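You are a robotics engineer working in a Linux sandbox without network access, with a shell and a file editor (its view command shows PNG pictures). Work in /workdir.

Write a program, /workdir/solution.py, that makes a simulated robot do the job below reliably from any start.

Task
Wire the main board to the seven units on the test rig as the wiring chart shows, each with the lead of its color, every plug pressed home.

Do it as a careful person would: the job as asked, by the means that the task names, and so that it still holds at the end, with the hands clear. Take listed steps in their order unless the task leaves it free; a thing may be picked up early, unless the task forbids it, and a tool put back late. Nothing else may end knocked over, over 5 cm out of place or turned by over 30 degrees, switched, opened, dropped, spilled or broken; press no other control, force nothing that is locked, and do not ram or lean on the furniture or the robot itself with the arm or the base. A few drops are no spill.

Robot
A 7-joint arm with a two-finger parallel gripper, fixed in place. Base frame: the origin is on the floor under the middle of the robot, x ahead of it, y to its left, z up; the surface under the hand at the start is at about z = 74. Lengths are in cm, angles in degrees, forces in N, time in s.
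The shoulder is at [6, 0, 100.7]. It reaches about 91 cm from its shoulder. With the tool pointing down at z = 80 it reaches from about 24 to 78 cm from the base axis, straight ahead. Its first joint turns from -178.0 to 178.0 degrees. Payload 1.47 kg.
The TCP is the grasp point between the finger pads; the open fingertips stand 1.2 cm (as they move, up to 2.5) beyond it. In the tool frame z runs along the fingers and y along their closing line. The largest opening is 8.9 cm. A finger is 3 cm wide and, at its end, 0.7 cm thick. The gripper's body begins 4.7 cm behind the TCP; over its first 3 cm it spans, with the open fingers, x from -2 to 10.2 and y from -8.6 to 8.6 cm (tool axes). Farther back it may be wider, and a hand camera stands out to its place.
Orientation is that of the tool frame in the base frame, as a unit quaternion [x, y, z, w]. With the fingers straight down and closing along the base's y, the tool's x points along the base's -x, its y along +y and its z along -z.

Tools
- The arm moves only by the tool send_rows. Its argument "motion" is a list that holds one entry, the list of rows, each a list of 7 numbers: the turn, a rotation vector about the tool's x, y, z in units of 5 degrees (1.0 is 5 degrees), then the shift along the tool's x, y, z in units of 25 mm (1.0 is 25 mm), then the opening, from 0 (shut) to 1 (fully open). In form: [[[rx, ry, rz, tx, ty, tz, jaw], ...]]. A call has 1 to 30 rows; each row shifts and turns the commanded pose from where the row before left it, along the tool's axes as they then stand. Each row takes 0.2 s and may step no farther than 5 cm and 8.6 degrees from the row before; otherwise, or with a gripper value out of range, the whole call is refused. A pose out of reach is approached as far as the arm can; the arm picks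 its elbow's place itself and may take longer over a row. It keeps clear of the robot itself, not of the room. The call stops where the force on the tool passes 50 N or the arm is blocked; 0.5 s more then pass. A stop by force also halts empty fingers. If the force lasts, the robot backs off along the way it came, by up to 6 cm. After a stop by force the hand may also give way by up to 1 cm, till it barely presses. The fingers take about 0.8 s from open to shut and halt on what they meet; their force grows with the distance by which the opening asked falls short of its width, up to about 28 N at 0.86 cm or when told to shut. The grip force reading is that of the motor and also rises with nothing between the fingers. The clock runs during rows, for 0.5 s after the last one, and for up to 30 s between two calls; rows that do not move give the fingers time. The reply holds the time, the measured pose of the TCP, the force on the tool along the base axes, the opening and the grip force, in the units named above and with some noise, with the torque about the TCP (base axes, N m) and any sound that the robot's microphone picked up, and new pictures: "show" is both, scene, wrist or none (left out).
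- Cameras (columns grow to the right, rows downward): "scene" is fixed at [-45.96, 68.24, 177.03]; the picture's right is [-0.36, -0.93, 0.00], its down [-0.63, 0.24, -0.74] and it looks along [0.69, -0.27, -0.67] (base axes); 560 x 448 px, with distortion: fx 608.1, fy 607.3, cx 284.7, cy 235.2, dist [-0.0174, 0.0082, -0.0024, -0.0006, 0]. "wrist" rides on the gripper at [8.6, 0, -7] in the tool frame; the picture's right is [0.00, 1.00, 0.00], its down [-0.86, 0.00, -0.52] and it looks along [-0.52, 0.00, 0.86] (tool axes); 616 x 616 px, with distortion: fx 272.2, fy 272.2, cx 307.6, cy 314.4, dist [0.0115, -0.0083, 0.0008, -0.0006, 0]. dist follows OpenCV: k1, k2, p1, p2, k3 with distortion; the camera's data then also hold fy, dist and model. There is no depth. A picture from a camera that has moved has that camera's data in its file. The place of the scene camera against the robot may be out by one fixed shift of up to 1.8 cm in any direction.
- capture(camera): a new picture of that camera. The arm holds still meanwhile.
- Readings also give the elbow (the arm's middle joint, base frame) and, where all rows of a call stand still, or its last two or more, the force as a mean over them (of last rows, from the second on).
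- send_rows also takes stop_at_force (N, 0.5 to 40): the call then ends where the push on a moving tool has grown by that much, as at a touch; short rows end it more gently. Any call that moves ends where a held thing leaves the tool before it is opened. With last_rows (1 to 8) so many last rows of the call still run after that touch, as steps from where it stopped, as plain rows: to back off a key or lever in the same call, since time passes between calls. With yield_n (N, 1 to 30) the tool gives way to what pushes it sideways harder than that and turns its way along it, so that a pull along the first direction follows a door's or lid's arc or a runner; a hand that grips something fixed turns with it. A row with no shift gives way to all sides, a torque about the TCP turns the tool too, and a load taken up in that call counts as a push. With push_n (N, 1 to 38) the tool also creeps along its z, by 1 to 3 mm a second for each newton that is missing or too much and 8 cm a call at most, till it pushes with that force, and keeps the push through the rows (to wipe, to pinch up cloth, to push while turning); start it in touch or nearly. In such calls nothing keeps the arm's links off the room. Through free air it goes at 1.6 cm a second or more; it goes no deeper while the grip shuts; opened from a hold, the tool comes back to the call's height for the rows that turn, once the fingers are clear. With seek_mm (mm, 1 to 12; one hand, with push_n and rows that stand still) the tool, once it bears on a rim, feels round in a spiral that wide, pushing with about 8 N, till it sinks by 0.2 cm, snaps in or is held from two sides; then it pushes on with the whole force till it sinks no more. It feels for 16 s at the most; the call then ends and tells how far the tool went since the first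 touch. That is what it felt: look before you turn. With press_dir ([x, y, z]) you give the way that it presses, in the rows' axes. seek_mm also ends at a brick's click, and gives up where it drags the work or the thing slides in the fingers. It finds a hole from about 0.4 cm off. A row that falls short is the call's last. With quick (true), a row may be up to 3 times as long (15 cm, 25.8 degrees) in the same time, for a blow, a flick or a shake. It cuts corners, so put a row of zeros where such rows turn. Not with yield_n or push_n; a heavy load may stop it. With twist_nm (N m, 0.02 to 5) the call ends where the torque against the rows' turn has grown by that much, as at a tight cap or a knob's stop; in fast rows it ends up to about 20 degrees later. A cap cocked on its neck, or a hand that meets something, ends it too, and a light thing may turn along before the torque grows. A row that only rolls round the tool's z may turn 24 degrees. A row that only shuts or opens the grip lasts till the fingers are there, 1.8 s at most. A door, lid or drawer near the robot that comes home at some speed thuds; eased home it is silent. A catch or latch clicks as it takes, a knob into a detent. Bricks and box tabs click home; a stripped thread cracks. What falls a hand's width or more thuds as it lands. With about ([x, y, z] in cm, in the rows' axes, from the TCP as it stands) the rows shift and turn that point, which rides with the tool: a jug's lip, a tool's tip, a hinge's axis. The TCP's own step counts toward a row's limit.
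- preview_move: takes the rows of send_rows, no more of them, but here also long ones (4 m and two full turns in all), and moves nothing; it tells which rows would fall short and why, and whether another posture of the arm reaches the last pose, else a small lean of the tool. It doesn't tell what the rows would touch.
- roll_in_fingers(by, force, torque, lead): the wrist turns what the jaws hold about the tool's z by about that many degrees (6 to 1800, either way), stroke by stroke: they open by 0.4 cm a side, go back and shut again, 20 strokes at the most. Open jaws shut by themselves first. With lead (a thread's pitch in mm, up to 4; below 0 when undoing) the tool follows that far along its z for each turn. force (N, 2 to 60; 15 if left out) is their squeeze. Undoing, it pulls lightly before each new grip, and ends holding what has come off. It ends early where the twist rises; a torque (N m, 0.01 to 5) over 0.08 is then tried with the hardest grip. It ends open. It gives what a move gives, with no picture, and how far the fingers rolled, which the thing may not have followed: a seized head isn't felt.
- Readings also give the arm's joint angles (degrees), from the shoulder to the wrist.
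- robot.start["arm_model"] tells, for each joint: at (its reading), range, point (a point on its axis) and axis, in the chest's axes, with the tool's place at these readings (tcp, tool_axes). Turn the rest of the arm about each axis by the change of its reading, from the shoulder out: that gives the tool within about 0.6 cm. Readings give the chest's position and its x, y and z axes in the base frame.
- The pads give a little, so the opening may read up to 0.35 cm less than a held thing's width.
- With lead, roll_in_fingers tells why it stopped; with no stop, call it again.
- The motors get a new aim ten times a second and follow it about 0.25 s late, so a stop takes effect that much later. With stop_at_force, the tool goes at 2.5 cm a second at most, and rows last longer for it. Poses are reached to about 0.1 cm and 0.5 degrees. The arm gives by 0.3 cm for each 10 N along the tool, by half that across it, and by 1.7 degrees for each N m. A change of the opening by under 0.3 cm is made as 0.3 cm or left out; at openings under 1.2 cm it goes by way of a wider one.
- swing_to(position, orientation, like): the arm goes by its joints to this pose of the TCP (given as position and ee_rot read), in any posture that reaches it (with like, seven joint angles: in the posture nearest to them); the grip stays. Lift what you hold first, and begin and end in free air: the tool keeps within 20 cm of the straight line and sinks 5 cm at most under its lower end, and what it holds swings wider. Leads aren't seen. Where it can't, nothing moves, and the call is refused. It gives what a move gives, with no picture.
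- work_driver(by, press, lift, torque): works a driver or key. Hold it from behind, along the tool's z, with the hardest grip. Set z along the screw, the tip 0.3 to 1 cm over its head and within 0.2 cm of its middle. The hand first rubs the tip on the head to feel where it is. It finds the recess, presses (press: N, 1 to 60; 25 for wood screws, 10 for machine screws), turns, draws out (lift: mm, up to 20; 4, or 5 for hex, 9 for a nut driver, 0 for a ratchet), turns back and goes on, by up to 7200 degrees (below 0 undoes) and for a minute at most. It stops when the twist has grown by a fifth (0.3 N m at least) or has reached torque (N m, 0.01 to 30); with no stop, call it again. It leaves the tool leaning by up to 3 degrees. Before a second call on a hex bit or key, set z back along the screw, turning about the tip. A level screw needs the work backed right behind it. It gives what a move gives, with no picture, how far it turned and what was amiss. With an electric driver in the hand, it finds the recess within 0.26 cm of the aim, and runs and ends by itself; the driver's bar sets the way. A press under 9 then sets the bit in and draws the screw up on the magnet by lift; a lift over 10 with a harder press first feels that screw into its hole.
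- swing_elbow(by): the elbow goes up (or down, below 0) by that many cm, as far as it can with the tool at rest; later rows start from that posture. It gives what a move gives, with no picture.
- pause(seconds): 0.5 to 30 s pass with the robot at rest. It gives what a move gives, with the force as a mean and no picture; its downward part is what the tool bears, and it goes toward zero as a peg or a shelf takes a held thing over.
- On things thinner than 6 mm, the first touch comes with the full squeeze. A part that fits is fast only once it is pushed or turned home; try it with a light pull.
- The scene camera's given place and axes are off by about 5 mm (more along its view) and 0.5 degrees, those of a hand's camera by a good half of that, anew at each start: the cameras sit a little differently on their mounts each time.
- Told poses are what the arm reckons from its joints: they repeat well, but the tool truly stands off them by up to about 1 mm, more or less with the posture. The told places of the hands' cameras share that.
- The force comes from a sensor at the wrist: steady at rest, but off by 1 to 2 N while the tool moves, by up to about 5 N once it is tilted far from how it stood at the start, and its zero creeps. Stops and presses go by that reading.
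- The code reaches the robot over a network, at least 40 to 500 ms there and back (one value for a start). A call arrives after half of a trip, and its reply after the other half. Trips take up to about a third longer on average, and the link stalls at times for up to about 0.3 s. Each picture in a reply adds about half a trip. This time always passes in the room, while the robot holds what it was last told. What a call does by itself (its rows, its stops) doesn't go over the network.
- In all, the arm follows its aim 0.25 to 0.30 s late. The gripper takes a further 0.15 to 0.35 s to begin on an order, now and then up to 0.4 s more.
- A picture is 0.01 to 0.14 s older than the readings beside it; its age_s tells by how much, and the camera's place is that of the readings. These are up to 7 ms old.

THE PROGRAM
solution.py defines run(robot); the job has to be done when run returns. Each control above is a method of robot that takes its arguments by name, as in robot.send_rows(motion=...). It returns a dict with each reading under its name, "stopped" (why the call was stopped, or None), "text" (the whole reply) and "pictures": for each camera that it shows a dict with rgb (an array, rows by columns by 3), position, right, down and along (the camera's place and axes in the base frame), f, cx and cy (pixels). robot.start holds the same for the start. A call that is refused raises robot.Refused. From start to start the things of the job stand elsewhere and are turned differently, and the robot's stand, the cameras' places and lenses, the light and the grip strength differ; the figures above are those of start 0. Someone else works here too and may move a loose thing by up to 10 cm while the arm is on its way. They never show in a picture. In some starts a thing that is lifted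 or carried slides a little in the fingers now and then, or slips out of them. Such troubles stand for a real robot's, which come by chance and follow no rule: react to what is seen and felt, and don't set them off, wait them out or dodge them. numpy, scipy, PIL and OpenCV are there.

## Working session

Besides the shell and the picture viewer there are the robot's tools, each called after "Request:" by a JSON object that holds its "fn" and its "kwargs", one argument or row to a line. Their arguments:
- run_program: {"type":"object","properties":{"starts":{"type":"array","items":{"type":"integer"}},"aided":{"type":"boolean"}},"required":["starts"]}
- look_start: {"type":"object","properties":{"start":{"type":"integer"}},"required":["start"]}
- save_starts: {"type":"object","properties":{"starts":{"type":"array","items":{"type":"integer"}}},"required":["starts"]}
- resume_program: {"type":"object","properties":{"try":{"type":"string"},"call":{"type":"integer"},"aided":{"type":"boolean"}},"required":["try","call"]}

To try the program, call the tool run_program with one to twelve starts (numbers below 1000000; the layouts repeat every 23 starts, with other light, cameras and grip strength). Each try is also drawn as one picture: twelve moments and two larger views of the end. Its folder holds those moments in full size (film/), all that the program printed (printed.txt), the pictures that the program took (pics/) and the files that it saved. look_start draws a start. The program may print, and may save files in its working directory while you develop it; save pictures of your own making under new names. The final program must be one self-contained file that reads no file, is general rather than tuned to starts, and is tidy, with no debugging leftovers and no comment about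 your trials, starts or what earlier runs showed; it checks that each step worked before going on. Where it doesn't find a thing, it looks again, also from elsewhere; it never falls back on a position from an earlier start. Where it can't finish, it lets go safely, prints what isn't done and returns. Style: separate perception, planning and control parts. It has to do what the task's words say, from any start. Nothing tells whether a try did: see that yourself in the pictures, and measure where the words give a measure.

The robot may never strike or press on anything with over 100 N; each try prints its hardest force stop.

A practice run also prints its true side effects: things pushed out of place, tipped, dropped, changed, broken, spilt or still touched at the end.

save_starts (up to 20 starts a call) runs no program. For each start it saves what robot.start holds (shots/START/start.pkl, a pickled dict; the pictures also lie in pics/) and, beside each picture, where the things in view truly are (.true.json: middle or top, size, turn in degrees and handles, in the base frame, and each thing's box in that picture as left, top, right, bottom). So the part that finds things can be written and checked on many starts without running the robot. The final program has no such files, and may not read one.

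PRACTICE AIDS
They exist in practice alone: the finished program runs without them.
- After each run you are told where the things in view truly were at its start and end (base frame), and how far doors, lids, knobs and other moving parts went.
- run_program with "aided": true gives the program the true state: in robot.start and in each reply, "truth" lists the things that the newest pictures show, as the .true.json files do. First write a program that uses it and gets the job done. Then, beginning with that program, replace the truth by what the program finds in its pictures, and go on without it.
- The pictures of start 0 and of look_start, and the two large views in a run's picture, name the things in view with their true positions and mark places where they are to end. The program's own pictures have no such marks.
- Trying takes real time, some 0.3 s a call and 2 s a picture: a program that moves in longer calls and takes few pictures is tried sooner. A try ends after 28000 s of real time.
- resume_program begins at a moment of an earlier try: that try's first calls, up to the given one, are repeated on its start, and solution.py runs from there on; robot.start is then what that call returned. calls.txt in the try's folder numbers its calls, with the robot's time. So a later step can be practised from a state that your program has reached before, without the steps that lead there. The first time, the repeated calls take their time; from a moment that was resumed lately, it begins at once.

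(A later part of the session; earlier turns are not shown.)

```bash
cd /workdir; cat src/c_plan.py
```

```text
# ---------------------------------------------------------------- planning: looks, grips and ways

CAMERA = np.array([8.6, 0.0, -7.0])     # the hand camera's place in the tool frame
CAMERA_DIP = 31.1                       # the angle between its view and the fingers
CORD_HEIGHT = 19.0                      # from this height on the fingers are clear of the cords' arches
TRAVEL_HEIGHT = 27.0                    # the tool crosses the bench this high
HANG_HEIGHT = 30.0                      # a plug held this high lifts the lead's other plug off the bench
PIN_TIP = (ROUND_BODY[2] + PIN_LENGTH) * UP

# `plug` is the plug's pose with its x toward the camera, and `hold` the tool's pose in that frame.
Grip = namedtuple("Grip", "plug hold width opening")
# How far the tool may lean from square to a plug and be set back toward its cord; how high it stays over the bench.
Manner = namedtuple("Manner", "leans backs floor")


def gaze(target, distance, side, tilt, slant=0.0, above=10.0, roll=0.0):
    """The tool pose from which the camera sees the target `above` degrees over the picture's middle.

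    The camera is on the hand's `side` (a heading) and stands `tilt` degrees out that way from the target's
    vertical, and `slant` degrees across; `roll` turns the hand about the line of sight."""
    def leaning(degrees):
        return -UP * np.cos(np.radians(degrees)) - level(side) * np.sin(np.radians(degrees))

    R = axes(leaning(tilt + above - CAMERA_DIP), level(side))
    swing = Pose(target, turn(level(side), slant) @ turn(leaning(tilt), roll))
    return swing @ Pose(-distance * leaning(tilt) - R @ CAMERA, R)


def overreach(tool):
    """The level shift by which the wrist is farther from the shoulder than a slightly bent arm reaches."""
    wrist = tool.out(HAND[0, :3]) - SHOULDER
    reach = 61 + 7 * np.linalg.norm(np.cross(unit(wrist), tool.R[:, 2]))
    return unit(wrist * [1, 1, 0]) * max(np.hypot(*wrist[:2]) - np.sqrt(max(reach ** 2 - wrist[2] ** 2, 0)), 0)


def drawn_in(tool):
    """A pose high over the bench, brought within reach."""
    return tool.moved(-overreach(tool)) if tool.p[2] > BENCH_Z + CORD_HEIGHT + 3 else tool


def raised(tool):
    return drawn_in(tool.moved(UP * max(BENCH_Z + TRAVEL_HEIGHT - tool.p[2], 0)))


def stereo_ways(target, side):
    """Pairs of tool poses that see the target from two directions, the handiest first."""
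    for distance, aside in itertools.product((21, 28, 35), (0, 40, -40, 90, -90, 180)):
        for tilt, slants in itertools.product((-12, 10, -30), ((-22, 22), (-40, 0), (40, 0))):
            yield [gaze(target, distance, side + aside, tilt, slant) for slant in slants]


def hold(depth, lean):
    """The tool in the frame of a plug `depth` thick: it leans back over the cord, fingers behind the front face."""
    R = turn([0, 1, 0], lean - 90)
    corner = np.array([0.22 - depth / 2, 0, ROUND_BODY[2] - 0.25 - FINGER_WIDTH * np.cos(np.radians(lean))])
    return Pose(corner + FINGER_WIDTH / 2 * R[:, 0] - FINGER_REACH * R[:, 2], R)


def grips(lead, plug, manner, room):
    """The grips on a plug for which the hand has room, the best first."""
    (leans, backs, floor), found = manner, []
    for back, quarter, twist, (rank, lean) in itertools.product(backs, range(4), (0, 12, -12, 25, -25), enumerate(leans)):
        depth, width = 2 * np.roll(lead.body[:2], quarter)
        frame = plug.turned(UP, 90 * quarter + twist)
        relative = hold(depth, lean).moved(-back * UP)
        slope = abs(frame.R[2, 1])
        if (frame @ relative).R[2, 2] > -0.25 or slope > 0.6 or frame.R[2, 0] < -0.3:
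            continue
        for play, least in itertools.product((1.6, 0.9, 0.5), (-0.5, 0.0, 0.3)):
            tips = (frame @ relative).out([[x, y * (width + play + 1.4) / 2, FINGER_REACH] for x in (-1.5, 1.5) for y in (-1, 1)])
            lift = max((BENCH_Z + floor - tips[:, 2].min()) / max(frame.R[2, 0], 0.4), least)
            grip = Grip(frame, relative.moved([lift, 0, 0]), width, width + play)
            tool = frame @ grip.hold
            if lift < floor + 0.25 and np.linalg.norm(overreach(tool)) < 4.5 and room.hand_gap(tool, grip.opening) > 0.05:
                found.append((0.3 * rank + abs(twist) / 10 + max(lift, 4 * lift) + 2 * slope + 1.6 - play + back, grip))
                break
    return [grip for _, grip in sorted(found, key=lambda item: item[0])]


def squared(grip, tool):
    """The grip as it stands once the fingers have shut at this pose, centring the plug and squaring it up."""
    plug = tool.inverse() @ grip.plug
    along = unit(plug.R[:, 2] * [1, 0, 1])
    plug = Pose(plug.p * [1, 0, 1], axes(along, np.cross([0, 1, 0], along)))
    return grip._replace(plug=tool @ plug, hold=plug.inverse())


def to_plug_in(plug, kinked):
    """How to take a plug that is to be pushed in. The hand must clear a reared plug's cord, or one that is `kinked`."""
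    best = 68 if dip_of(plug) < 3 and not kinked else np.clip(48 + dip_of(plug) / 2, 53, 68)
    return Manner([lean for lean in best + np.array([0, -6, 6, -12, -18, 12]) if 46 < lean < 75], (0,), 0.17)


def to_carry(over_cords):
    """How to take a plug that is only carried, with the fingers clear of a cord beside it if need be."""
    return Manner((20, 0, 40, 60, 70), (0, 0.7, 1.3), 0.55 if over_cords else 0.17)


def overhangs(rig, socket, tool, room):
    """Whether the hand would lean over the plug in the next socket, or its camera come down close upon a plug."""
    camera = tool.out(CAMERA)
    side = unit(rig.into(camera)[:2] - SOCKETS[socket, :2])[0]
    beside = socket + int(np.sign(side))
    return (abs(side) > 0.6 and beside in room.boxes and beside // COUNT == socket // COUNT) or room.plugs().box_gap(camera) < 2.3


def seats(rig, socket, lead, grip, sides, room, careful):
    """The plug's poses in a socket for which the hand has room, with the camera toward each of `sides`."""
    for side in sides:
        if lead.body is FLAT_BODY and side % 180 != (0 if grip.width > 1.5 else 90):
            continue
        seat = rig @ Pose(SOCKETS[socket] + UP * lead.body[2], plug_axes(side, 90))
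        if not (careful and overhangs(rig, socket, seat @ grip.hold, room)) and all(
                room.hand_gap(seat @ grip.hold, grip.width + play) > 0.05 for play in (0, 0.8)):
            yield seat


def seated_grips(rig, lead, socket, room):
    """The grips on a plug that stands in its socket, from the front if possible."""
    others = Room({name: box for name, box in room.boxes.items() if name != socket})
    for side, lean in itertools.product((-90, -60, -120, 0, 180, 90), (50, 58, 66) if socket < COUNT else (68, 62, 74)):
        depth, width = 2 * np.roll(lead.body[:2], 1 if side % 180 else 0)
        grip = Grip(None, hold(depth, lean).moved(-0.2 * UP), width, 2.7)
        for seat in seats(rig, socket, lead, grip, [side], others, True):
            yield grip._replace(plug=seat)


def attitude(plug):
    """The heading toward which a plug tips, and how far it dips."""
    yaw = heading(plug.R[:, 1]) + 90
    return yaw, float(np.degrees(np.arctan2(-plug.R[2, 2], plug.R[:, 2] @ level(yaw))))


def upright(plug):
    return plug.R[2, 2] < -0.75


def sweep(stops):
    """Plug poses through stops given as position, heading and dip, which all change evenly."""
    poses = [Pose(stops[0][0], plug_axes(*stops[0][1:]))]
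    for first, second in zip(stops, stops[1:]):
        count = int(np.ceil((abs(second[1] - first[1]) + abs(second[2] - first[2]) + 1) / 35))
        for share in np.arange(1, count + 1) / count:
            place, yaw, dip = (a + share * (b - a) for a, b in zip(first, second))
            poses.append(Pose(place, plug_axes(yaw, dip)))
    return poses


def turns(start, goal):
    """The goal heading as reached from the start by the short and, unless it is far, by the long way round."""
    short = wrap(goal - start)
    return [start + short] + ([start + short - np.sign(short) * 360] if abs(short) > 90 else [])


def above(place, height):
    return np.r_[place[:2], BENCH_Z + height]


def hoist(rig, plug, tail):
    """Stops that lift a plug till its lead hangs free, without dragging its `tail` far, and take it to the front."""
    yaw, dip = attitude(plug)
    over = plug.p + 0.55 * (tail - plug.p)
    along, away, _ = rig.into(over)
    if on_rig(rig, tail):
        height, route = HANG_HEIGHT + 8, [(along, -14)]
    else:
        along = np.sign(along) * max(abs(along), 31)
        height, route = HANG_HEIGHT, [(along, away), (np.sign(along) * 29, -12)] if away > -7 else []
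    return ([(plug.p + 5 * UP, yaw, dip), (above(over, height - 5), yaw, 25), (above(over, height), yaw, 25)]
            + [(rig.out([*place, height]), yaw, 25) for place in route])


def laying_ways(rig, first_stops, outward, landing, last_stops):
    """Ways that set a hanging lead's free plug down at `landing` and draw the cord out toward `outward`."""
    yaw, place = first_stops[-1][1], rig.out([*landing, 0]) + 7 * outward * rig.R[:, 0]
    for drawing in turns(yaw, heading(outward * rig.R[:, 0])):
        yield sweep(first_stops + [(above(place, HANG_HEIGHT), drawing, 25), (above(place, HANG_HEIGHT - 7), drawing, 25)]
                    + last_stops(drawing))


def outer_side(lead):
    """The direction from the middle of the board's row toward the lead's socket."""
    return 1 if lead.board >= COUNT // 2 else -1


def ways_to_board(rig, lead, grip, first_stops, room, careful):
    """Ways into the board's socket that leave the other plug lying in front of the rig."""
    along, outer = SOCKETS[lead.board, 0], outer_side(lead)
    either = abs(along) < 8 and not careful
    for swing, outward in itertools.product((0, 30, 60, 90), (outer, -outer) if either else (outer,)):
        for seat in seats(rig, lead.board, lead, grip, [-90 + outward * (90 - swing)], room, careful):
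            def last_stops(drawing):
                yaw = drawing + wrap(attitude(seat)[0] - drawing + outward) - outward
                return [(rig.out([along - 3 * outward, -9, 17]), (drawing + yaw) / 2, 55), (seat.p + 7 * UP, yaw, 90)]

            for way in laying_ways(rig, first_stops, outward, (along - 18 * outward, -16.5), last_stops):
                yield way + [seat]


def lying(rig, lead, grip, place):
    """The middle of the held plug just before it lies on the bench at a place in the rig's frame."""
    return rig.out([*place, lead.body[:2].sum() - grip.width / 2 + 0.15])


def ways_to_bench(rig, lead, grip, first_stops):
    """Ways that lay the whole lead out along the free strip in front of the rig."""
    for outward in (outer_side(lead), -outer_side(lead)):
        end = lying(rig, lead, grip, (13 * outward, -13.5))
        yield from laying_ways(rig, first_stops, outward, (-19 * outward, -12),
                               lambda drawing: [(end + 4 * UP, drawing, 0), (end, drawing, 0)])


def ways_aside(rig, lead, grip, anchor):
    """Ways that lay the free plug of a lead that is seated in `anchor` on another part of the strip."""
    yaw, dip = attitude(grip.plug)
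    start, base = grip.plug.p, SOCKETS[anchor]
    places = [(base[0] + across, -14 + base[1] / 3) for across in (-15, 15, -7, 7)]
    for end in sorted((lying(rig, lead, grip, place) for place in places if abs(place[0]) < 21),
                      key=lambda end: abs(np.linalg.norm(end - start) - 14)):
        goal = yaw + wrap(heading(end - rig.out(base)) - yaw)
        height = 17 if on_rig(rig, start) else 6
        yield sweep([(above(start, height), yaw, dip), (above(end, height), goal, 15), (end + 2 * UP, goal, 0), (end, goal, 0)])


def ways_across(rig, lead, grip, anchor, socket, room, careful):
    """Ways that take the free plug of a lead that is seated in `anchor` into its other socket.

    A hand that has to lean back toward the anchor passes behind it, lest the cord loop round the fingers."""
    yaw, dip = attitude(grip.plug)
    toward = np.sign(SOCKETS[socket, 0] - SOCKETS[anchor, 0]) or 1
    for swing in (0, 30, -30, 60, 90, -60, -90, 180):
        for seat in seats(rig, socket, lead, grip, [-90 + toward * swing], room, careful):
            middle = (grip.plug.p + rig.out(SOCKETS[anchor]) + seat.p) / 3
            first = 0.6 * grip.plug.p + 0.4 * middle
            if swing == -90:
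                first, middle = rig.out(SOCKETS[anchor] + [[-8 * toward, -8, 0], [-4 * toward, 6, 0]])
            for goal in turns(yaw, attitude(seat)[0]):
                yield sweep([(grip.plug.p + 4 * UP, yaw, dip), (above(first, 14), yaw + 0.15 * (goal - yaw), max(dip, 40)),
                             (above(middle, 19), yaw + 0.7 * (goal - yaw), 80), (above(seat.p, 17), goal, 90)]) + [seat]


def pressing_pose(seat, grip, rock=0.0):
    """The tool's pose for the push: the plug tips back a little, which sets the gripped patch right over its pin."""
    return seat.at(PIN_TIP).turned([0, 1, 0], 3 + rock).at(-PIN_TIP) @ grip.hold


def rocking(seat, grip, room):
    """The turns by which a plug that sticks is rocked about its pin, without the hand coming down on other plugs."""
    angles = [angle for angle in (-4, -8, -12, -16, -8, -2, 3, 8, 0)
              if angle >= 0 or room.plugs().hand_gap(pressing_pose(seat, grip, angle)) > -0.3]
    return [step for step in np.diff(angles, prepend=0) if step]


def winding(seat, grip, room, heights):
    """Tool poses that wind a held plug down over its seat, eight to a turn and as wide as there is room.

    A cord that crosses over the socket then slips off the plug's face instead of being pinched under it."""
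    def gap(plug):
        return min(room.hand_gap(plug @ grip.hold, grip.width), room.gap(plug.p) - 1.1)

    for index, height in enumerate(heights):
        centre = seat.moved(UP * height)
        least = min(gap(centre) - 0.02, 0.25)
        wider = (centre.moved(share * min(1.0 + height / 5, 1.8) * level(45 * index)) for share in (1, 0.7, 0.4, 0))
        yield next(plug for plug in wider if gap(plug) >= least) @ grip.hold


def pecks():
    """Offsets along the plug's x and y at which its pin is tried on a socket, the likeliest first."""
    spots = [(0.2 * (along + across % 2 / 2), 0.17 * across) for along in range(-3, 4) for across in range(-2, 3)]
    return sorted(spots, key=lambda spot: np.hypot(spot[0], 1.3 * spot[1]))[:23]


def withdrawal(tool, height=CORD_HEIGHT):
    """Back along the fingers from a plug that has been let go, till they are out of the cords, and up."""
    clear = tool.at([0, 0, -np.clip((BENCH_Z + height - tool.p[2]) / max(-tool.R[2, 2], 0.1), 0.3, 15)])
    return [clear, raised(clear)]


def tool_path(grip, way):
    """The tool's poses for taking the plug along its way and leaving it at the end."""
    path = [drawn_in(pose @ grip.hold) for pose in way]
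    return path + (withdrawal(path[-1]) if upright(way[-1]) else [raised(path[-1])])


def furnish(room, rig):
    """Enters the rig and the wall behind it."""
    room.put("plate", rig, [-22.6, -7.1, 0], [22.6, 14.1, 0.85])
    room.put("board", rig, [-14.1, -6.4, 0], [14.1, 2.5, 2.9])
    room.put("board sockets", rig, [-12.1, -1.3, 0], [12.1, 1.3, 3.8])
    room.put("units", rig, [-22.4, 3.5, 0], [22.4, 13.5, 3.45])
    room.put("motors", rig, [-21.5, 8.9, 0], [21.5, 13.5, 5.0])
    room.put("wall", rig, [-120, 44, 0], [120, 70, 120])


def in_detail(room, rig):
    """The room with the rig's parts entered one by one, for fingers that reach in among them."""
    parts = Room({name: box for name, box in room.boxes.items() if name not in ("board sockets", "units", "motors")})
    parts.put("board", rig, [-14.1, -6.4, 0], [14.1, 2.3, 1.85])
    parts.put("labels", rig, [-22.4, 3.5, 0], [22.4, 5.4, 3.45])
    for along in (-6.2, 6.2):
        parts.put(("capacitors", along), rig, [along - 1.1, -5.4, 0], [along + 1.1, -4.4, 2.9])
    for socket, place in enumerate(SOCKETS):
        top = rig.at(place)
        parts.put(("socket", socket), top, [-1.3, -1.3, -3], [1.3, 1.3, 0])
        if socket >= COUNT:
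            parts.put(("unit", socket), top, [-2.1, 1.8, -3], [2.1, 6.2, 0])
        if socket in room.boxes:
            parts.put(("cord", socket), top, [-0.9, -0.9, 3.3], [0.9, 0.9, 5.1])
    return parts


def put_chart(room, chart, doubt):
    room.put("chart", chart, [-21.3 - doubt, 0, -4], [21.3 + doubt, 30.3 + doubt, 0.3 + doubt])
    room.put("chart stand", Pose(chart.p, axes(UP, chart.R[:, 0])), [-21.3, 0, 0], [21.3, 24, 1])
    room.put("chart back", Pose(chart.p, axes(UP, chart.R[:, 0])), [-21.3, 12, 0], [21.3, 24, 22])


def put_arch(room, rig, lead):
    ends = SOCKETS[[lead.board, lead.unit], 0]
    room.put(lead.colour, rig, [ends.min() - 5, -4, 0], [ends.max() + 5, 14, CORD_HEIGHT])


def put_plug(room, name, lead, plug):
    room.put(name, plug, -lead.body - BOOT_LENGTH * UP, lead.body + PIN_LENGTH * UP)
```

```bash
cd /workdir; sed -n 1,330p src/e_job.py
```

```text
# ---------------------------------------------------------------- control: the job

# Places on the bench, in the rig's frame, over which loose leads are looked for.
SIDES, STRIP = ((-36, 6), (36, 6)), (0, -10)
SEARCH_SPOTS = SIDES + (STRIP, (-48, -8), (48, -8), (-44, 24), (44, 24))
# How a hand that has caught on a cord tries to get free: a heading in the rig's frame to step to, and a roll.
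ESCAPES = ((-90, 0), (180, 0), (0, 35), (0, 0), (-90, -70), (180, 0), (-90, 35))
MOST_STEPS = 16
SWAY_TIME = 3.0     # seconds for a hanging lead to come to rest

Sighting = namedtuple("Sighting", "pose crowded")


class Record:
    """What is known of one lead."""

    def __init__(self):
        self.buried = 0.0       # how much of its cord lies under others
        self.steps = 0          # steps in all
        self.begin()

    def begin(self):
        """Starts afresh when one of its plugs has gone in or come out."""
        self.plugs = []         # sightings of its free plugs
        self.handled = None     # where the plug that was held last has been laid down
        self.tries = 0          # steps since then
        self.laid = 0           # how many of these laid it down anew
        self.stuck = 0          # setbacks in a row


class Bench:
    """Looks at the bench and keeps what is known of it."""

    def __init__(self, arm, room):
        self.arm, self.room = arm, room
        self.rig, self.mount, self.gains, self.leads = None, None, 1.0, []
        self.seated = {}        # socket: the pose of the plug in it
        self.doubts = set()     # sockets whose plugs may have come loose
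        self.pops = 0           # how many of the pops that were heard are accounted for
        self.records = {colour: Record() for colour in (*HUES, "white")}

    def look(self):
        return View(self.arm.picture(), self.mount, self.rig, self.gains)

    def view(self, target, distance, side=90, tilt=-10, rolls=(0,)):
        """A picture of a place in the rig's frame, from about the direction asked for."""
        facing = heading(self.rig.R[:, 0]) + side
        self.arm.reach_any([gaze(self.rig.out(target), distance + back, facing + aside, tilt + lean, above=15, roll=roll)]
                           for back in (0, 5) for aside in (0, 25, -25) for lean in (0, -12, 12) for roll in rolls)
        return self.look()

    def find_rig(self, views):
        """Finds the rig and the chart roughly, in these views or else in new ones."""
        for bearing in (0, 40, -40, None):
            self.rig, score = max([(locate_board(view)) for view in views] + [(None, 0)], key=lambda item: item[1])
            if score > 0.3:
                break
            if bearing is None:
                raise Setback("the main board was not found")
            self.arm.reach_any([[gaze(above(45 * level(bearing), 0), 48, bearing, -10)]])
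            views = [View(self.arm.picture(camera)) for camera in ("wrist", "scene")]
        furnish(self.room, self.rig)
        chart, score = max((locate_chart(view, self.rig) for view in views), key=lambda item: item[1])
        if score > 0.65:
            put_chart(self.room, chart, 3.0)
        else:
            self.room.put("chart", self.rig.at([0, 14, 0]).turned([1, 0, 0], 60), [-32, 0, -12], [32, 34, 0])

    def survey(self, views, aside):
        """Measures the rig and the camera's mount, and reads the chart; `aside` shifts the viewpoints."""
        self.find_rig(views)
        top = self.view([aside, 3, 3.7], 24, tilt=-12 + aside)
        self.rig, score = align_row(top, self.rig)
        if score < 0.4:
            raise Setback("the board's sockets were not found")
        front = self.view([aside, 22, 13], 36 - abs(aside) / 2, tilt=-35)
        sides = [self.view([0, 3, 3.7], 22, side + 3 * aside, 25) for side in (0, -90)]
        self.rig, self.mount, slots, agreeing = calibrate([top] + sides, self.rig)
        if agreeing < 3:
            raise Setback("the views of the sockets disagree")
        furnish(self.room, self.rig)
        front.camera, self.gains = front.told @ self.mount, colour_gains([top] + sides, self.rig)
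        chart, score = locate_chart(front, self.rig)
        wiring, sureness = read_chart(front, chart, top, self.rig)
        if score < 0.55 or sureness < 0.2:
            raise Setback("the chart could not be read")
        put_chart(self.room, chart, 0.3)
        self.leads = [Lead(colour, FLAT_BODY if slots[board] + slots[COUNT + place] > 0 else ROUND_BODY, board, COUNT + place)
                      for board, (colour, place) in enumerate(wiring)]

    def in_the_open(self, place, view):
        """Whether a place is on the bench, off the rig, and not hidden from this view."""
        along, away, _ = self.rig.into(place)
        sight = place + np.linspace(0, 1, 40)[:, None] * (view.camera.p - place)
        return abs(along) < 64 and -26 < away < 42 and self.room.box_gap(sight).min() > 0

    def ends(self, lead):
        """The sockets in which the lead's plugs are seated."""
        return [socket for socket in (lead.board, lead.unit) if socket in self.seated]

    def loose(self, but=None):
        return [lead for lead in self.leads if not self.ends(lead) and lead is not but]

    def scan(self, spot):
        """Updates what is known of the loose leads round a place on the bench.

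        A plug that doesn't show is kept in mind if it is far off, or if its lead's other plug lies unmoved."""
        view = self.view([*spot, 0], 39, tilt=-18)
        for lead in self.loose():
            record, others = self.records[lead.colour], self.loose(but=lead)
            seen = lying_plugs(view, lead, self.in_the_open)
            gaps = [min((np.linalg.norm(plug.pose.p - pose.p) for pose in seen), default=np.inf) for plug in record.plugs]
            unseen = [plug for plug, gap in zip(record.plugs, gaps)
                      if gap > 11 and (min(gaps) < 1 or np.linalg.norm(self.rig.into(plug.pose.p)[:2] - spot) > 22)]
            record.plugs = ([Sighting(pose, crowded(view, pose, others)) for pose in seen] + unseen)[:2]
            if len(seen) == 2:
                record.buried = buried_length(view, lead, seen, others)

    def search(self, lead):
        """Looks for a loose lead anew: where it was last seen, all over the bench, and on the rig."""
        record = self.records[lead.colour]
        last = [self.rig.into(plug.pose.p)[:2] for plug in record.plugs]
        spots = sorted(SEARCH_SPOTS, key=lambda spot: np.linalg.norm(np.mean(last, axis=0) - spot) if last else spot != STRIP)
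        record.plugs, record.buried = [], 0.0
        for count, spot in enumerate(dict.fromkeys([spots[0], STRIP] + spots)):
            with contextlib.suppress(Setback):
                self.scan(spot)
            if len(record.plugs) >= (2 if count < 3 else 1):
                return
        for along in (0, -14, 14):
            with contextlib.suppress(Setback):
                plug = self.inspect(lead, self.rig.out([along, 4, 3]), heading(-self.rig.R[:, 1]), lambda point: True)
                if plug is not None:
                    return record.plugs.append(Sighting(plug, False))
        raise Setback(f"the {lead.colour} lead was not found")

    def inspect(self, lead, place, side, allowed):
        """The exact pose of the lead's plug near a place, from two close views; None if there is none."""
        def possible(point, view):
            return allowed(point) and (on_rig(self.rig, point) or self.in_the_open(point, view))

        for _ in range(3):
            way = self.arm.reach_any(stereo_ways(place, side))
            views = [self.look()]
            self.arm.move(way[1:])
            views.append(self.look())
            found = standing_plugs(views, lead, possible)
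            if not found:
                side += 50
            elif np.linalg.norm(found[0].p - place) < 8:
                return found[0]
            else:
                place = found[0].p
        return None

    def loose_plug(self, lead, seen):
        """The exact pose of a loose lead's plug that was seen from afar; it may have been moved since."""
        side = heading(seen.R[:, 2]) + 30 * (self.records[lead.colour].tries % 3)
        plug = self.inspect(lead, seen.p, side, lambda point: np.linalg.norm(point - seen.p) < 12)
        if plug is None:
            raise Setback(f"the {lead.colour} plug is not where it was")
        return plug

    def free_plug(self, lead, socket):
        """The exact pose of the free plug of a lead that is seated in this socket; None if it isn't found."""
        record, anchor = self.records[lead.colour], self.seated[socket]
        along = self.rig.into(anchor.p)[0]
        outward = np.sign(anchor.R[:, 0] @ self.rig.R[:, 0] + 0.3 * np.sign(along + 1))
        spots = [(along - 14 * outward, -13, 1), (along + 12 * outward, -13, 1), (along - 9, 3, 3), (along + 9, 3, 3)]
        for place in [plug.pose.p for plug in record.plugs[:1]] + list(self.rig.out(spots)):
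            with contextlib.suppress(Setback):
                plug = self.inspect(lead, place, heading(place - anchor.p) + 40 * (record.tries % 3),
                                    lambda point: 2.5 < np.linalg.norm(point - anchor.p) < 32)
                if plug is not None:
                    record.plugs = [Sighting(plug, False)]
                    return plug
        record.plugs = []
        return None

    def clutter(self, lead, free):
        """The room in detail round a free plug: with other leads' loose plugs and, if it stands on end, its cord's arch."""
        room = in_detail(self.room, self.rig)
        for socket in self.ends(lead) if dip_of(free) > 53 else ():
            room.put("arch", Pose(free.p, axes(UP, self.seated[socket].p - free.p)), [7, -4, 0], [14, 4, 10])
        for other in self.loose(but=lead):
            for index, plug in enumerate(self.records[other.colour].plugs):
                put_plug(room, (other.colour, index), other, plug.pose)
        return room

    def tail(self, lead, plug):
        """Where a loose lead's other plug is."""
        others = [other.pose.p for other in self.records[lead.colour].plugs if np.linalg.norm(other.pose.p - plug.p) > 11]
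        return others[0] if others else plug.out([0, 0, -28])

    def enter(self, lead, socket, plug):
        self.seated[socket] = plug
        put_plug(self.room, socket, lead, plug)
        if len(self.ends(lead)) == 2:
            put_arch(self.arm.planner.arches, self.rig, lead)
        self.records[lead.colour].begin()

    def refine(self, seat, plug):
        """A held plug that is home shows how far the rig's frame is off along the fingers' closing line."""
        self.rig = self.rig.moved(0.6 * np.clip(seat.into(plug.out(PIN_TIP))[1], -0.4, 0.4) * seat.R[:, 1])
        furnish(self.room, self.rig)

    def strike(self, lead, socket):
        del self.seated[socket], self.room.boxes[socket]
        self.records[lead.colour].begin()

    def strain(self, place):
        """A cord has been pulled at near this place, which may have levered the board's plugs there up."""
        self.doubts |= {socket for socket in range(COUNT) if abs(self.rig.into(place)[0] - SOCKETS[socket, 0]) < 6}

    def unexplained_pops(self):
        return self.arm.sounds.count("pop") - self.pops

    def check(self):
        """Looks at the seated plugs and strikes off those that have come out.

        One that shows poorly is in doubt, and so are the least clear ones if more were heard to pop than are missing."""
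        views = []
        for along, distance, tilt in ((-12, 26, -12), (0, 26, -12), (12, 26, -12), (8, 27, -42), (-8, 27, -42)):
            with contextlib.suppress(Setback):
                views.append(self.view([along, 3.5, 4], distance, tilt=tilt, rolls=(0, 90, -90)))
        if len(views) < 2:
            raise Setback("the plugs could not be checked")
        mouths = [(index, slot) for view in views for index, _, slot in spot_mouths(view, self.rig, 0.2)]
        scores = sorted(((presence(views, lead, socket, self.seated[socket], mouths), socket, lead)
                         for lead in self.leads for socket in self.ends(lead)), key=lambda item: item[0])
        for rank, (score, socket, lead) in enumerate(scores):
            if score < -1.5:
                self.strike(lead, socket)
            elif score < (0.45 if rank < self.unexplained_pops() else -0.2):
                self.doubts.add(socket)
        self.pops += self.unexplained_pops()


class Hand:
    """Takes, carries, plugs in and lets go of one plug at a time."""

    def __init__(self, arm, bench):
        self.arm, self.bench = arm, bench
        self.grip = None        # while a plug is in the fingers
        self.trail = []         # the tool's poses since it took the plug off the bench

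    def plans(self, lead, plug, manner, ways_for):
        """Grips on a plug, each with a whole tool path that the arm can follow, the safest first."""
        candidates = grips(lead, plug, manner, self.bench.clutter(lead, plug))[:10]
        for reserve, grip in itertools.product((1.5, 0.4), candidates):
            tool = grip.plug @ grip.hold
            if not len(self.arm.planner.starts(self.arm.q, [tool.moved(8 * UP), tool], reserve)):
                continue
            for way in itertools.islice(ways_for(grip), 5):
                path = [tool.moved(8 * UP), tool] + tool_path(grip, way)
                if len(self.arm.planner.starts(self.arm.q, [raised(tool)] + path, reserve)):
                    yield grip, path, reserve

    def take(self, lead, plug, manner, ways_for):
        """Takes a free plug in a grip and posture that suit one of the ways; tells whether there are any."""
        for grip, path, reserve in itertools.islice(self.plans(lead, plug, manner, ways_for), 4):
            self.arm.opening = grip.opening
            if self.arm.reach(path, reserve):
                self.grasp(lead, grip)
                return True
        return False

    def grasp(self, lead, grip):
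        """Closes in on a free plug, following it if it has shifted, and shuts the fingers on it."""
        def followed():
            seen = follow_plug(self.bench.look(), lead, grip.plug, grip.width)
            if on_rig(self.bench.rig, grip.plug.p):
                return grip
            if seen is None:
                raise Setback(f"the {lead.colour} plug is not where it was")
            return grip._replace(plug=seen)

        self.arm.move([(grip.plug @ grip.hold).moved(2.4 * UP)], step=2.0)
        grip = followed()
        if self.arm.feel(grip.plug @ grip.hold, 0.5, 8):
            raise Setback(f"something is in the way of the {lead.colour} plug")
        grip = followed()
        offset = (grip.plug @ grip.hold).inverse() @ self.arm.pose
        if np.linalg.norm(offset.p) > 0.2 or angle_between(offset.R, np.eye(3)) > 6:
            self.arm.move([grip.plug @ grip.hold])
        self.arm.jaws(0)
        self.confirm(lead, grip, 0.22)
        self.trail = [self.arm.pose]

    def take_seated(self, lead, socket, ways_for):
        """Takes hold of a plug in its socket, in a grip and posture that suit one of the ways."""
        for grip in seated_grips(self.bench.rig, lead, socket, self.bench.room):
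            tool, self.arm.opening = grip.plug @ grip.hold, grip.opening
            if any(self.arm.reach([tool.at([0, 0, -6]), tool] + tool_path(grip, way)) for way in ways_for(grip)):
                if self.arm.feel(tool, 0.5, 8):
                    self.draw_back()
                    self.arm.rise()
                    continue
                self.arm.clasp(grip.width)
                return self.confirm(lead, grip, 0.7)
        raise Setback(f"the arm finds no grip on the seated {lead.colour} plug")

    def confirm(self, lead, grip, tolerance):
        """Makes sure that the fingers have shut on the plug as meant."""
        if not -0.17 < self.arm.width - grip.width < tolerance:
            raise Setback(f"the fingers did not close squarely on the {lead.colour} plug")
        self.grip = squared(grip, self.arm.pose)

    def carry(self, ways):
        """Takes the held plug along a way that the arm can follow, to just over its end, and returns that end."""
        ways = list(ways)
        for reserve, way in itertools.product((0.0, -1.5), ways):
            path = tool_path(self.grip, way)
            if self.arm.can_follow(path, reserve):
                poses = subdivide(self.arm.pose, path[:len(way) - 1], 2.2, 7.0)
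                hanging = max((count for count, pose in enumerate(poses, 1)
                               if (pose @ self.grip.hold.inverse()).p[2] > BENCH_Z + HANG_HEIGHT - 0.5), default=0)
                try:
                    if hanging:
                        self.arm.move(poses[:hanging])
                        self.arm.wait(SWAY_TIME)
                    self.arm.move(poses[hanging:])
                finally:
                    if self.trail:
                        self.trail += poses[:np.argmin([apart(pose, self.arm.pose) for pose in poses]) + 1]
                if not self.holding():
                    raise Setback("the plug slipped from the fingers")
                return way[-1]
```

```bash
cd /workdir; sed -n 331,620p src/e_job.py
```

```text
        raise Setback("the arm finds no way on with the plug")

    def holding(self):
        return self.grip is not None and self.arm.width > self.grip.width - 0.25

    def peck(self, seat, tool):
        """Tries the held plug's pin on the socket till it sinks in; tells whether it snapped home."""
        tip, clear = self.grip.hold.into(PIN_TIP), UP * (self.arm.pose.p[2] - tool.p[2])
        rocks = rocking(seat, self.grip, self.bench.room)
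        for offset in pecks():
            aim = tool.moved(seat.R[:, :2] @ offset)
            self.arm.move([self.arm.pose.moved(UP * (aim.p + clear - self.arm.pose.p)), aim.moved(clear)])
            heard = len(self.arm.sounds)
            sunk = self.arm.press(tip, aim.out(tip), seat.R[:, 0], rocks)
            if "snap" in self.arm.sounds[heard:]:
                return True
            if self.arm.pose.out(tip)[2] < aim.out(tip)[2] - 0.22 or not self.holding():
                raise Setback("the plug has given way in the fingers")
            if sunk > 0.3:
                return False
        raise Setback("the plug did not go into its socket")

    def insert(self, seat):
        """Puts the held plug into its socket, till it is heard to snap home.

        One that is in but not home is drawn out again, and its pin sweeps away any cord that lies under it."""
        arm, tool, room = self.arm, pressing_pose(seat, self.grip), in_detail(self.bench.room, self.bench.rig)
        over = tool.moved(UP * (PIN_LENGTH + 1.0))
        for again in (False, True, True):
            if again:
                arm.move([arm.pose.moved(UP * (over.p - arm.pose.p)), over], step=0.4)
            else:
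                arm.move([*winding(seat, self.grip, room, np.linspace(8.0, 2.0, 21)), over], step=2.5)
            arm.feel(tool.moved(UP * 0.3), 0.16, 3)
            touch = max(arm.pose.p[2] - tool.p[2], PIN_LENGTH - 0.1)
            arm.move([tool.moved(UP * (touch + 0.3))])
            if again:
                arm.move([*winding(seat, self.grip, room, touch + np.r_[np.full(9, 0.22), np.linspace(0.5, 1.5, 8)]),
                          tool.moved(UP * (touch + 0.3))], step=1.0)
            if self.peck(seat, tool):
                return
        raise Setback("the plug did not go home")

    def press_again(self, lead, socket):
        """Feels for a plug in its socket and pushes it home; one that isn't there is struck off."""
        try:
            self.take_seated(lead, socket, lambda grip: [[grip.plug]])
        except Setback:
            if self.arm.width < lead.body[0]:
                self.bench.strike(lead, socket)
            raise
        seat = self.grip.plug
        self.arm.press(self.grip.hold.into(PIN_TIP), seat.out(PIN_TIP) - 0.2 * UP, seat.R[:, 0], (), aligned=True)
        self.let_go()

    def let_go(self):
        """Leaves a plug that stands upright."""
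        self.arm.jaws(self.arm.width + 0.8)
        self.grip, self.trail = None, []
        self.draw_back()
        self.arm.rise()

    def among_cords(self):
        tool = self.arm.pose
        return bool(self.bench.seated) and on_rig(self.bench.rig, tool.p) and tool.p[2] < BENCH_Z + 14 and tool.R[2, 2] < -0.6

    def draw_back(self, height=CORD_HEIGHT):
        """Draws the hand out from among the cords. Where it catches on one, it eases off and steps aside."""
        arm = self.arm
        arm.move([arm.pose.at([0, 0, -4])], step=1.5)
        lowest = arm.pose
        for count, (side, roll) in enumerate(ESCAPES):
            if not arm.feel(withdrawal(arm.pose, height)[0], 0.3, 3.5):
                break
            if count:
                self.bench.strain(lowest.p)
            aside = self.bench.rig.R @ level(side)
            arm.move([arm.pose.at([0, 0, np.clip(arm.pose.p[2] - lowest.p[2], 0.5, 3)])], step=1.0)
            if arm.feel(arm.pose.moved(4 * aside).turned(UP, roll), 0.3, 3.5):
                arm.move([arm.pose.moved(-0.8 * aside)])

    def set_down(self, tool):
        """Lowers the held plug onto the bench, lets go and lifts the hand."""
        self.arm.feel(tool, 0.5, 4)
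        self.arm.jaws(self.arm.width + 1.6)
        self.grip, self.trail = None, []
        self.arm.move([self.arm.pose.moved(3 * UP), raised(self.arm.pose.moved(3 * UP))], step=3.0)

    def recover(self):
        """After a setback: a held plug goes back where it came from, and the hand goes up."""
        with contextlib.suppress(Setback):
            if self.holding() and self.trail:
                if len(self.trail) > 1:
                    self.arm.move([self.arm.pose.moved(2 * UP)], step=1.0)
                    if self.among_cords():
                        self.draw_back(min(CORD_HEIGHT, self.trail[-1].p[2] - BENCH_Z))
                    self.arm.move(self.trail[:0:-1])
                return self.set_down(self.trail[0])
        with contextlib.suppress(Setback):
            if self.holding() and self.arm.pose.p[2] > BENCH_Z + 10:
                self.arm.feel(Pose(above(self.arm.pose.p, 3), self.arm.pose.R), 0.5, 4)
        with contextlib.suppress(Setback):
            if self.arm.opening < self.arm.width:
                self.arm.jaws(max(self.arm.width + 1.0, 2.4))
            self.grip, self.trail = None, []
            self.arm.move([self.arm.pose.moved(1.5 * UP)], step=1.0)
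            if self.among_cords():
                self.draw_back()
            self.arm.rise()


class Job:
    """Surveys the rig and connects the leads one by one."""

    def __init__(self, robot):
        self.start_views = [View(picture) for picture in robot.start["pictures"].values()]
        self.room = Room()
        self.arm = Arm(robot, self.room)
        self.bench = Bench(self.arm, self.room)
        self.hand = Hand(self.arm, self.bench)

    def plug_in(self, lead, socket, ways_for):
        grip = self.hand.grip
        if grip.width > 1.5 and self.arm.width > grip.width + 0.08:
            raise Setback(f"the flat {lead.colour} plug sits askew in the fingers")
        seat = self.hand.carry(ways_for(grip))
        self.hand.insert(seat)
        self.bench.refine(seat, self.arm.pose @ grip.hold.inverse())
        self.bench.enter(lead, socket, seat)
        self.hand.let_go()

    def lay_down(self, lead, ways_for):
        """Lays the held plug down in front of the rig, from where it is easy to take."""
        record, end = self.bench.records[lead.colour], self.hand.carry(ways_for(self.hand.grip))
        self.hand.set_down(end @ self.hand.grip.hold)
        record.plugs, record.handled, record.laid = [Sighting(end, False)], end.p, record.laid + 1

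    def connect_board(self, lead):
        """Plugs a loose lead into the board, or lays it out first where neither plug can go there directly."""
        bench, record = self.bench, self.bench.records[lead.colour]
        if record.tries or not record.plugs:
            bench.search(lead)

        def lifted(grip):
            return hoist(bench.rig, grip.plug, bench.tail(lead, grip.plug))

        def to_board(grip):
            return ways_to_board(bench.rig, lead, grip, lifted(grip), self.room, record.laid < 2)

        def to_bench(grip):
            return ways_to_bench(bench.rig, lead, grip, lifted(grip))

        def drawback(plug):
            """A cord keeps a curl behind the plug that it has hung from, so that plug should not become its tail."""
            return -plug.R[:, 2] @ plug.p if record.handled is None else np.linalg.norm(plug.p - record.handled)

        rounds = (record.tries - bool(record.laid)) // 2
        plugs = sorted(record.plugs, key=lambda plug: (plug.crowded, (-1) ** rounds * drawback(plug.pose)))
        options = [(plug, to_plug_in(plug.pose, record.stuck), to_board) for plug in plugs
                   if (plug.crowded and not record.laid) == (record.stuck % 3 == 2)]
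        options += [(plug, to_carry(plug.crowded), to_bench) for plug in plugs]
        for plug, manner, ways_for in options:
            if any(self.hand.plans(lead, plug.pose, manner, ways_for)):
                if self.hand.take(lead, bench.loose_plug(lead, plug.pose), manner, ways_for):
                    return self.plug_in(lead, lead.board, to_board) if ways_for is to_board else self.lay_down(lead, to_bench)
        raise Setback(f"no plug of the {lead.colour} lead can be taken")

    def connect_other_end(self, lead, anchor):
        """Takes a half-connected lead's free plug to its socket, or else to a better place, or else starts over."""
        bench, record = self.bench, self.bench.records[lead.colour]
        socket = lead.board + lead.unit - anchor

        def across(grip):
            return ways_across(bench.rig, lead, grip, anchor, socket, self.room, record.laid < 3)

        def aside(grip):
            return ways_aside(bench.rig, lead, grip, anchor)

        plug = bench.free_plug(lead, anchor) if record.tries % 10 < 9 else None
        if plug is not None:
            if record.stuck % 3 < 2 and self.hand.take(lead, plug, to_plug_in(plug, record.stuck), across):
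                return self.plug_in(lead, socket, across)
            if self.hand.take(lead, plug, to_carry(record.tries % 2), aside):
                return self.lay_down(lead, aside)
        if record.stuck < 2 and record.tries < 9:
            raise Setback(f"the free {lead.colour} plug cannot be taken")
        self.start_over(lead, anchor)

    def start_over(self, lead, socket):
        """Pulls a half-connected lead out again and lays it out in front of the rig."""
        def to_bench(grip):
            return ways_to_bench(self.bench.rig, lead, grip, hoist(self.bench.rig, grip.plug, grip.plug.p))

        self.hand.take_seated(lead, socket, to_bench)
        self.bench.strike(lead, socket)
        self.bench.pops += 1
        self.lay_down(lead, to_bench)

    def next_lead(self):
        """A half-connected lead comes first. The hand needs free sockets on the outer side of a flat plug, so these
        go next, from the middle of the board's row to one end and then to the other. The round ones fill the row up."""
        bench = self.bench

        def order(lead):
            record, offset = bench.records[lead.colour], lead.board - COUNT // 2
            in_front = any(abs(bench.rig.into(plug.pose.p)[0]) < 17 for plug in record.plugs)
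            hindered = record.buried > 0.25 or all(plug.crowded for plug in record.plugs)
            flat = lead.body is FLAT_BODY
            return (not bench.ends(lead), record.tries // 6, not flat, flat and offset < 0,
                    abs(offset) if flat else 0 if in_front else 1 + abs(offset) + 0.8 * hindered)

        return min((lead for lead in self.unfinished() if bench.records[lead.colour].steps < MOST_STEPS),
                   key=order, default=None)

    def unfinished(self):
        return [lead for lead in self.bench.leads if len(self.bench.ends(lead)) < 2]

    @contextlib.contextmanager
    def attempt(self, subject):
        """Runs a step; after a setback the hand lets go safely."""
        try:
            yield
        except (Setback, np.linalg.LinAlgError) as setback:
            print(f"{subject}: {setback}")
            self.hand.recover()

    def secure(self, look):
        """Checks the seated plugs, if asked to `look`, and pushes those that are in doubt home again.

        Tells whether they were all seen to be in."""
        bench, seen = self.bench, False
        with self.attempt("check"):
            if look:
                bench.check()
                seen = True
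        doubts, bench.doubts = bench.doubts.intersection(bench.seated), set()
        for lead in bench.leads:
            for socket in doubts.intersection(bench.ends(lead)):
                with self.attempt(f"{lead.colour} lead"):
                    self.hand.press_again(lead, socket)
        return seen and not doubts

    def connect_all(self):
        bench, stale = self.bench, set(SIDES)
        while (lead := self.next_lead()) is not None:
            record, ends = bench.records[lead.colour], bench.ends(lead)
            if stale and not ends:
                with self.attempt("bench"):
                    bench.scan(stale.pop())
                continue
            places = [bench.rig.into(plug.pose.p)[0] for plug in record.plugs] if not ends else []
            stale |= {side for side in SIDES if any(abs(along - side[0]) < 18 for along in places)}
            laid = record.laid
            with self.attempt(f"{lead.colour} lead"):
                self.connect_other_end(lead, ends[0]) if ends else self.connect_board(lead)
            record.steps += 1
            if ends == bench.ends(lead):
                record.tries += 1
                record.stuck = record.stuck + 1 if record.laid == laid else 0
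            self.secure(look=bench.unexplained_pops() > 0)

    def work(self):
        for aside in (0, 5, -5, 9):
            with self.attempt("rig"):
                self.bench.survey(self.start_views if aside in (0, 5) else [], aside)
                break
        else:
            return print("Not done: no lead is connected.")
        for _ in range(3):
            self.connect_all()
            if self.secure(look=True) and self.next_lead() is None:
                break
        for lead in self.unfinished():
            print(f"Not done: the {lead.colour} lead from J{lead.board + 1}.")


def run(robot):
    Job(robot).work()
```

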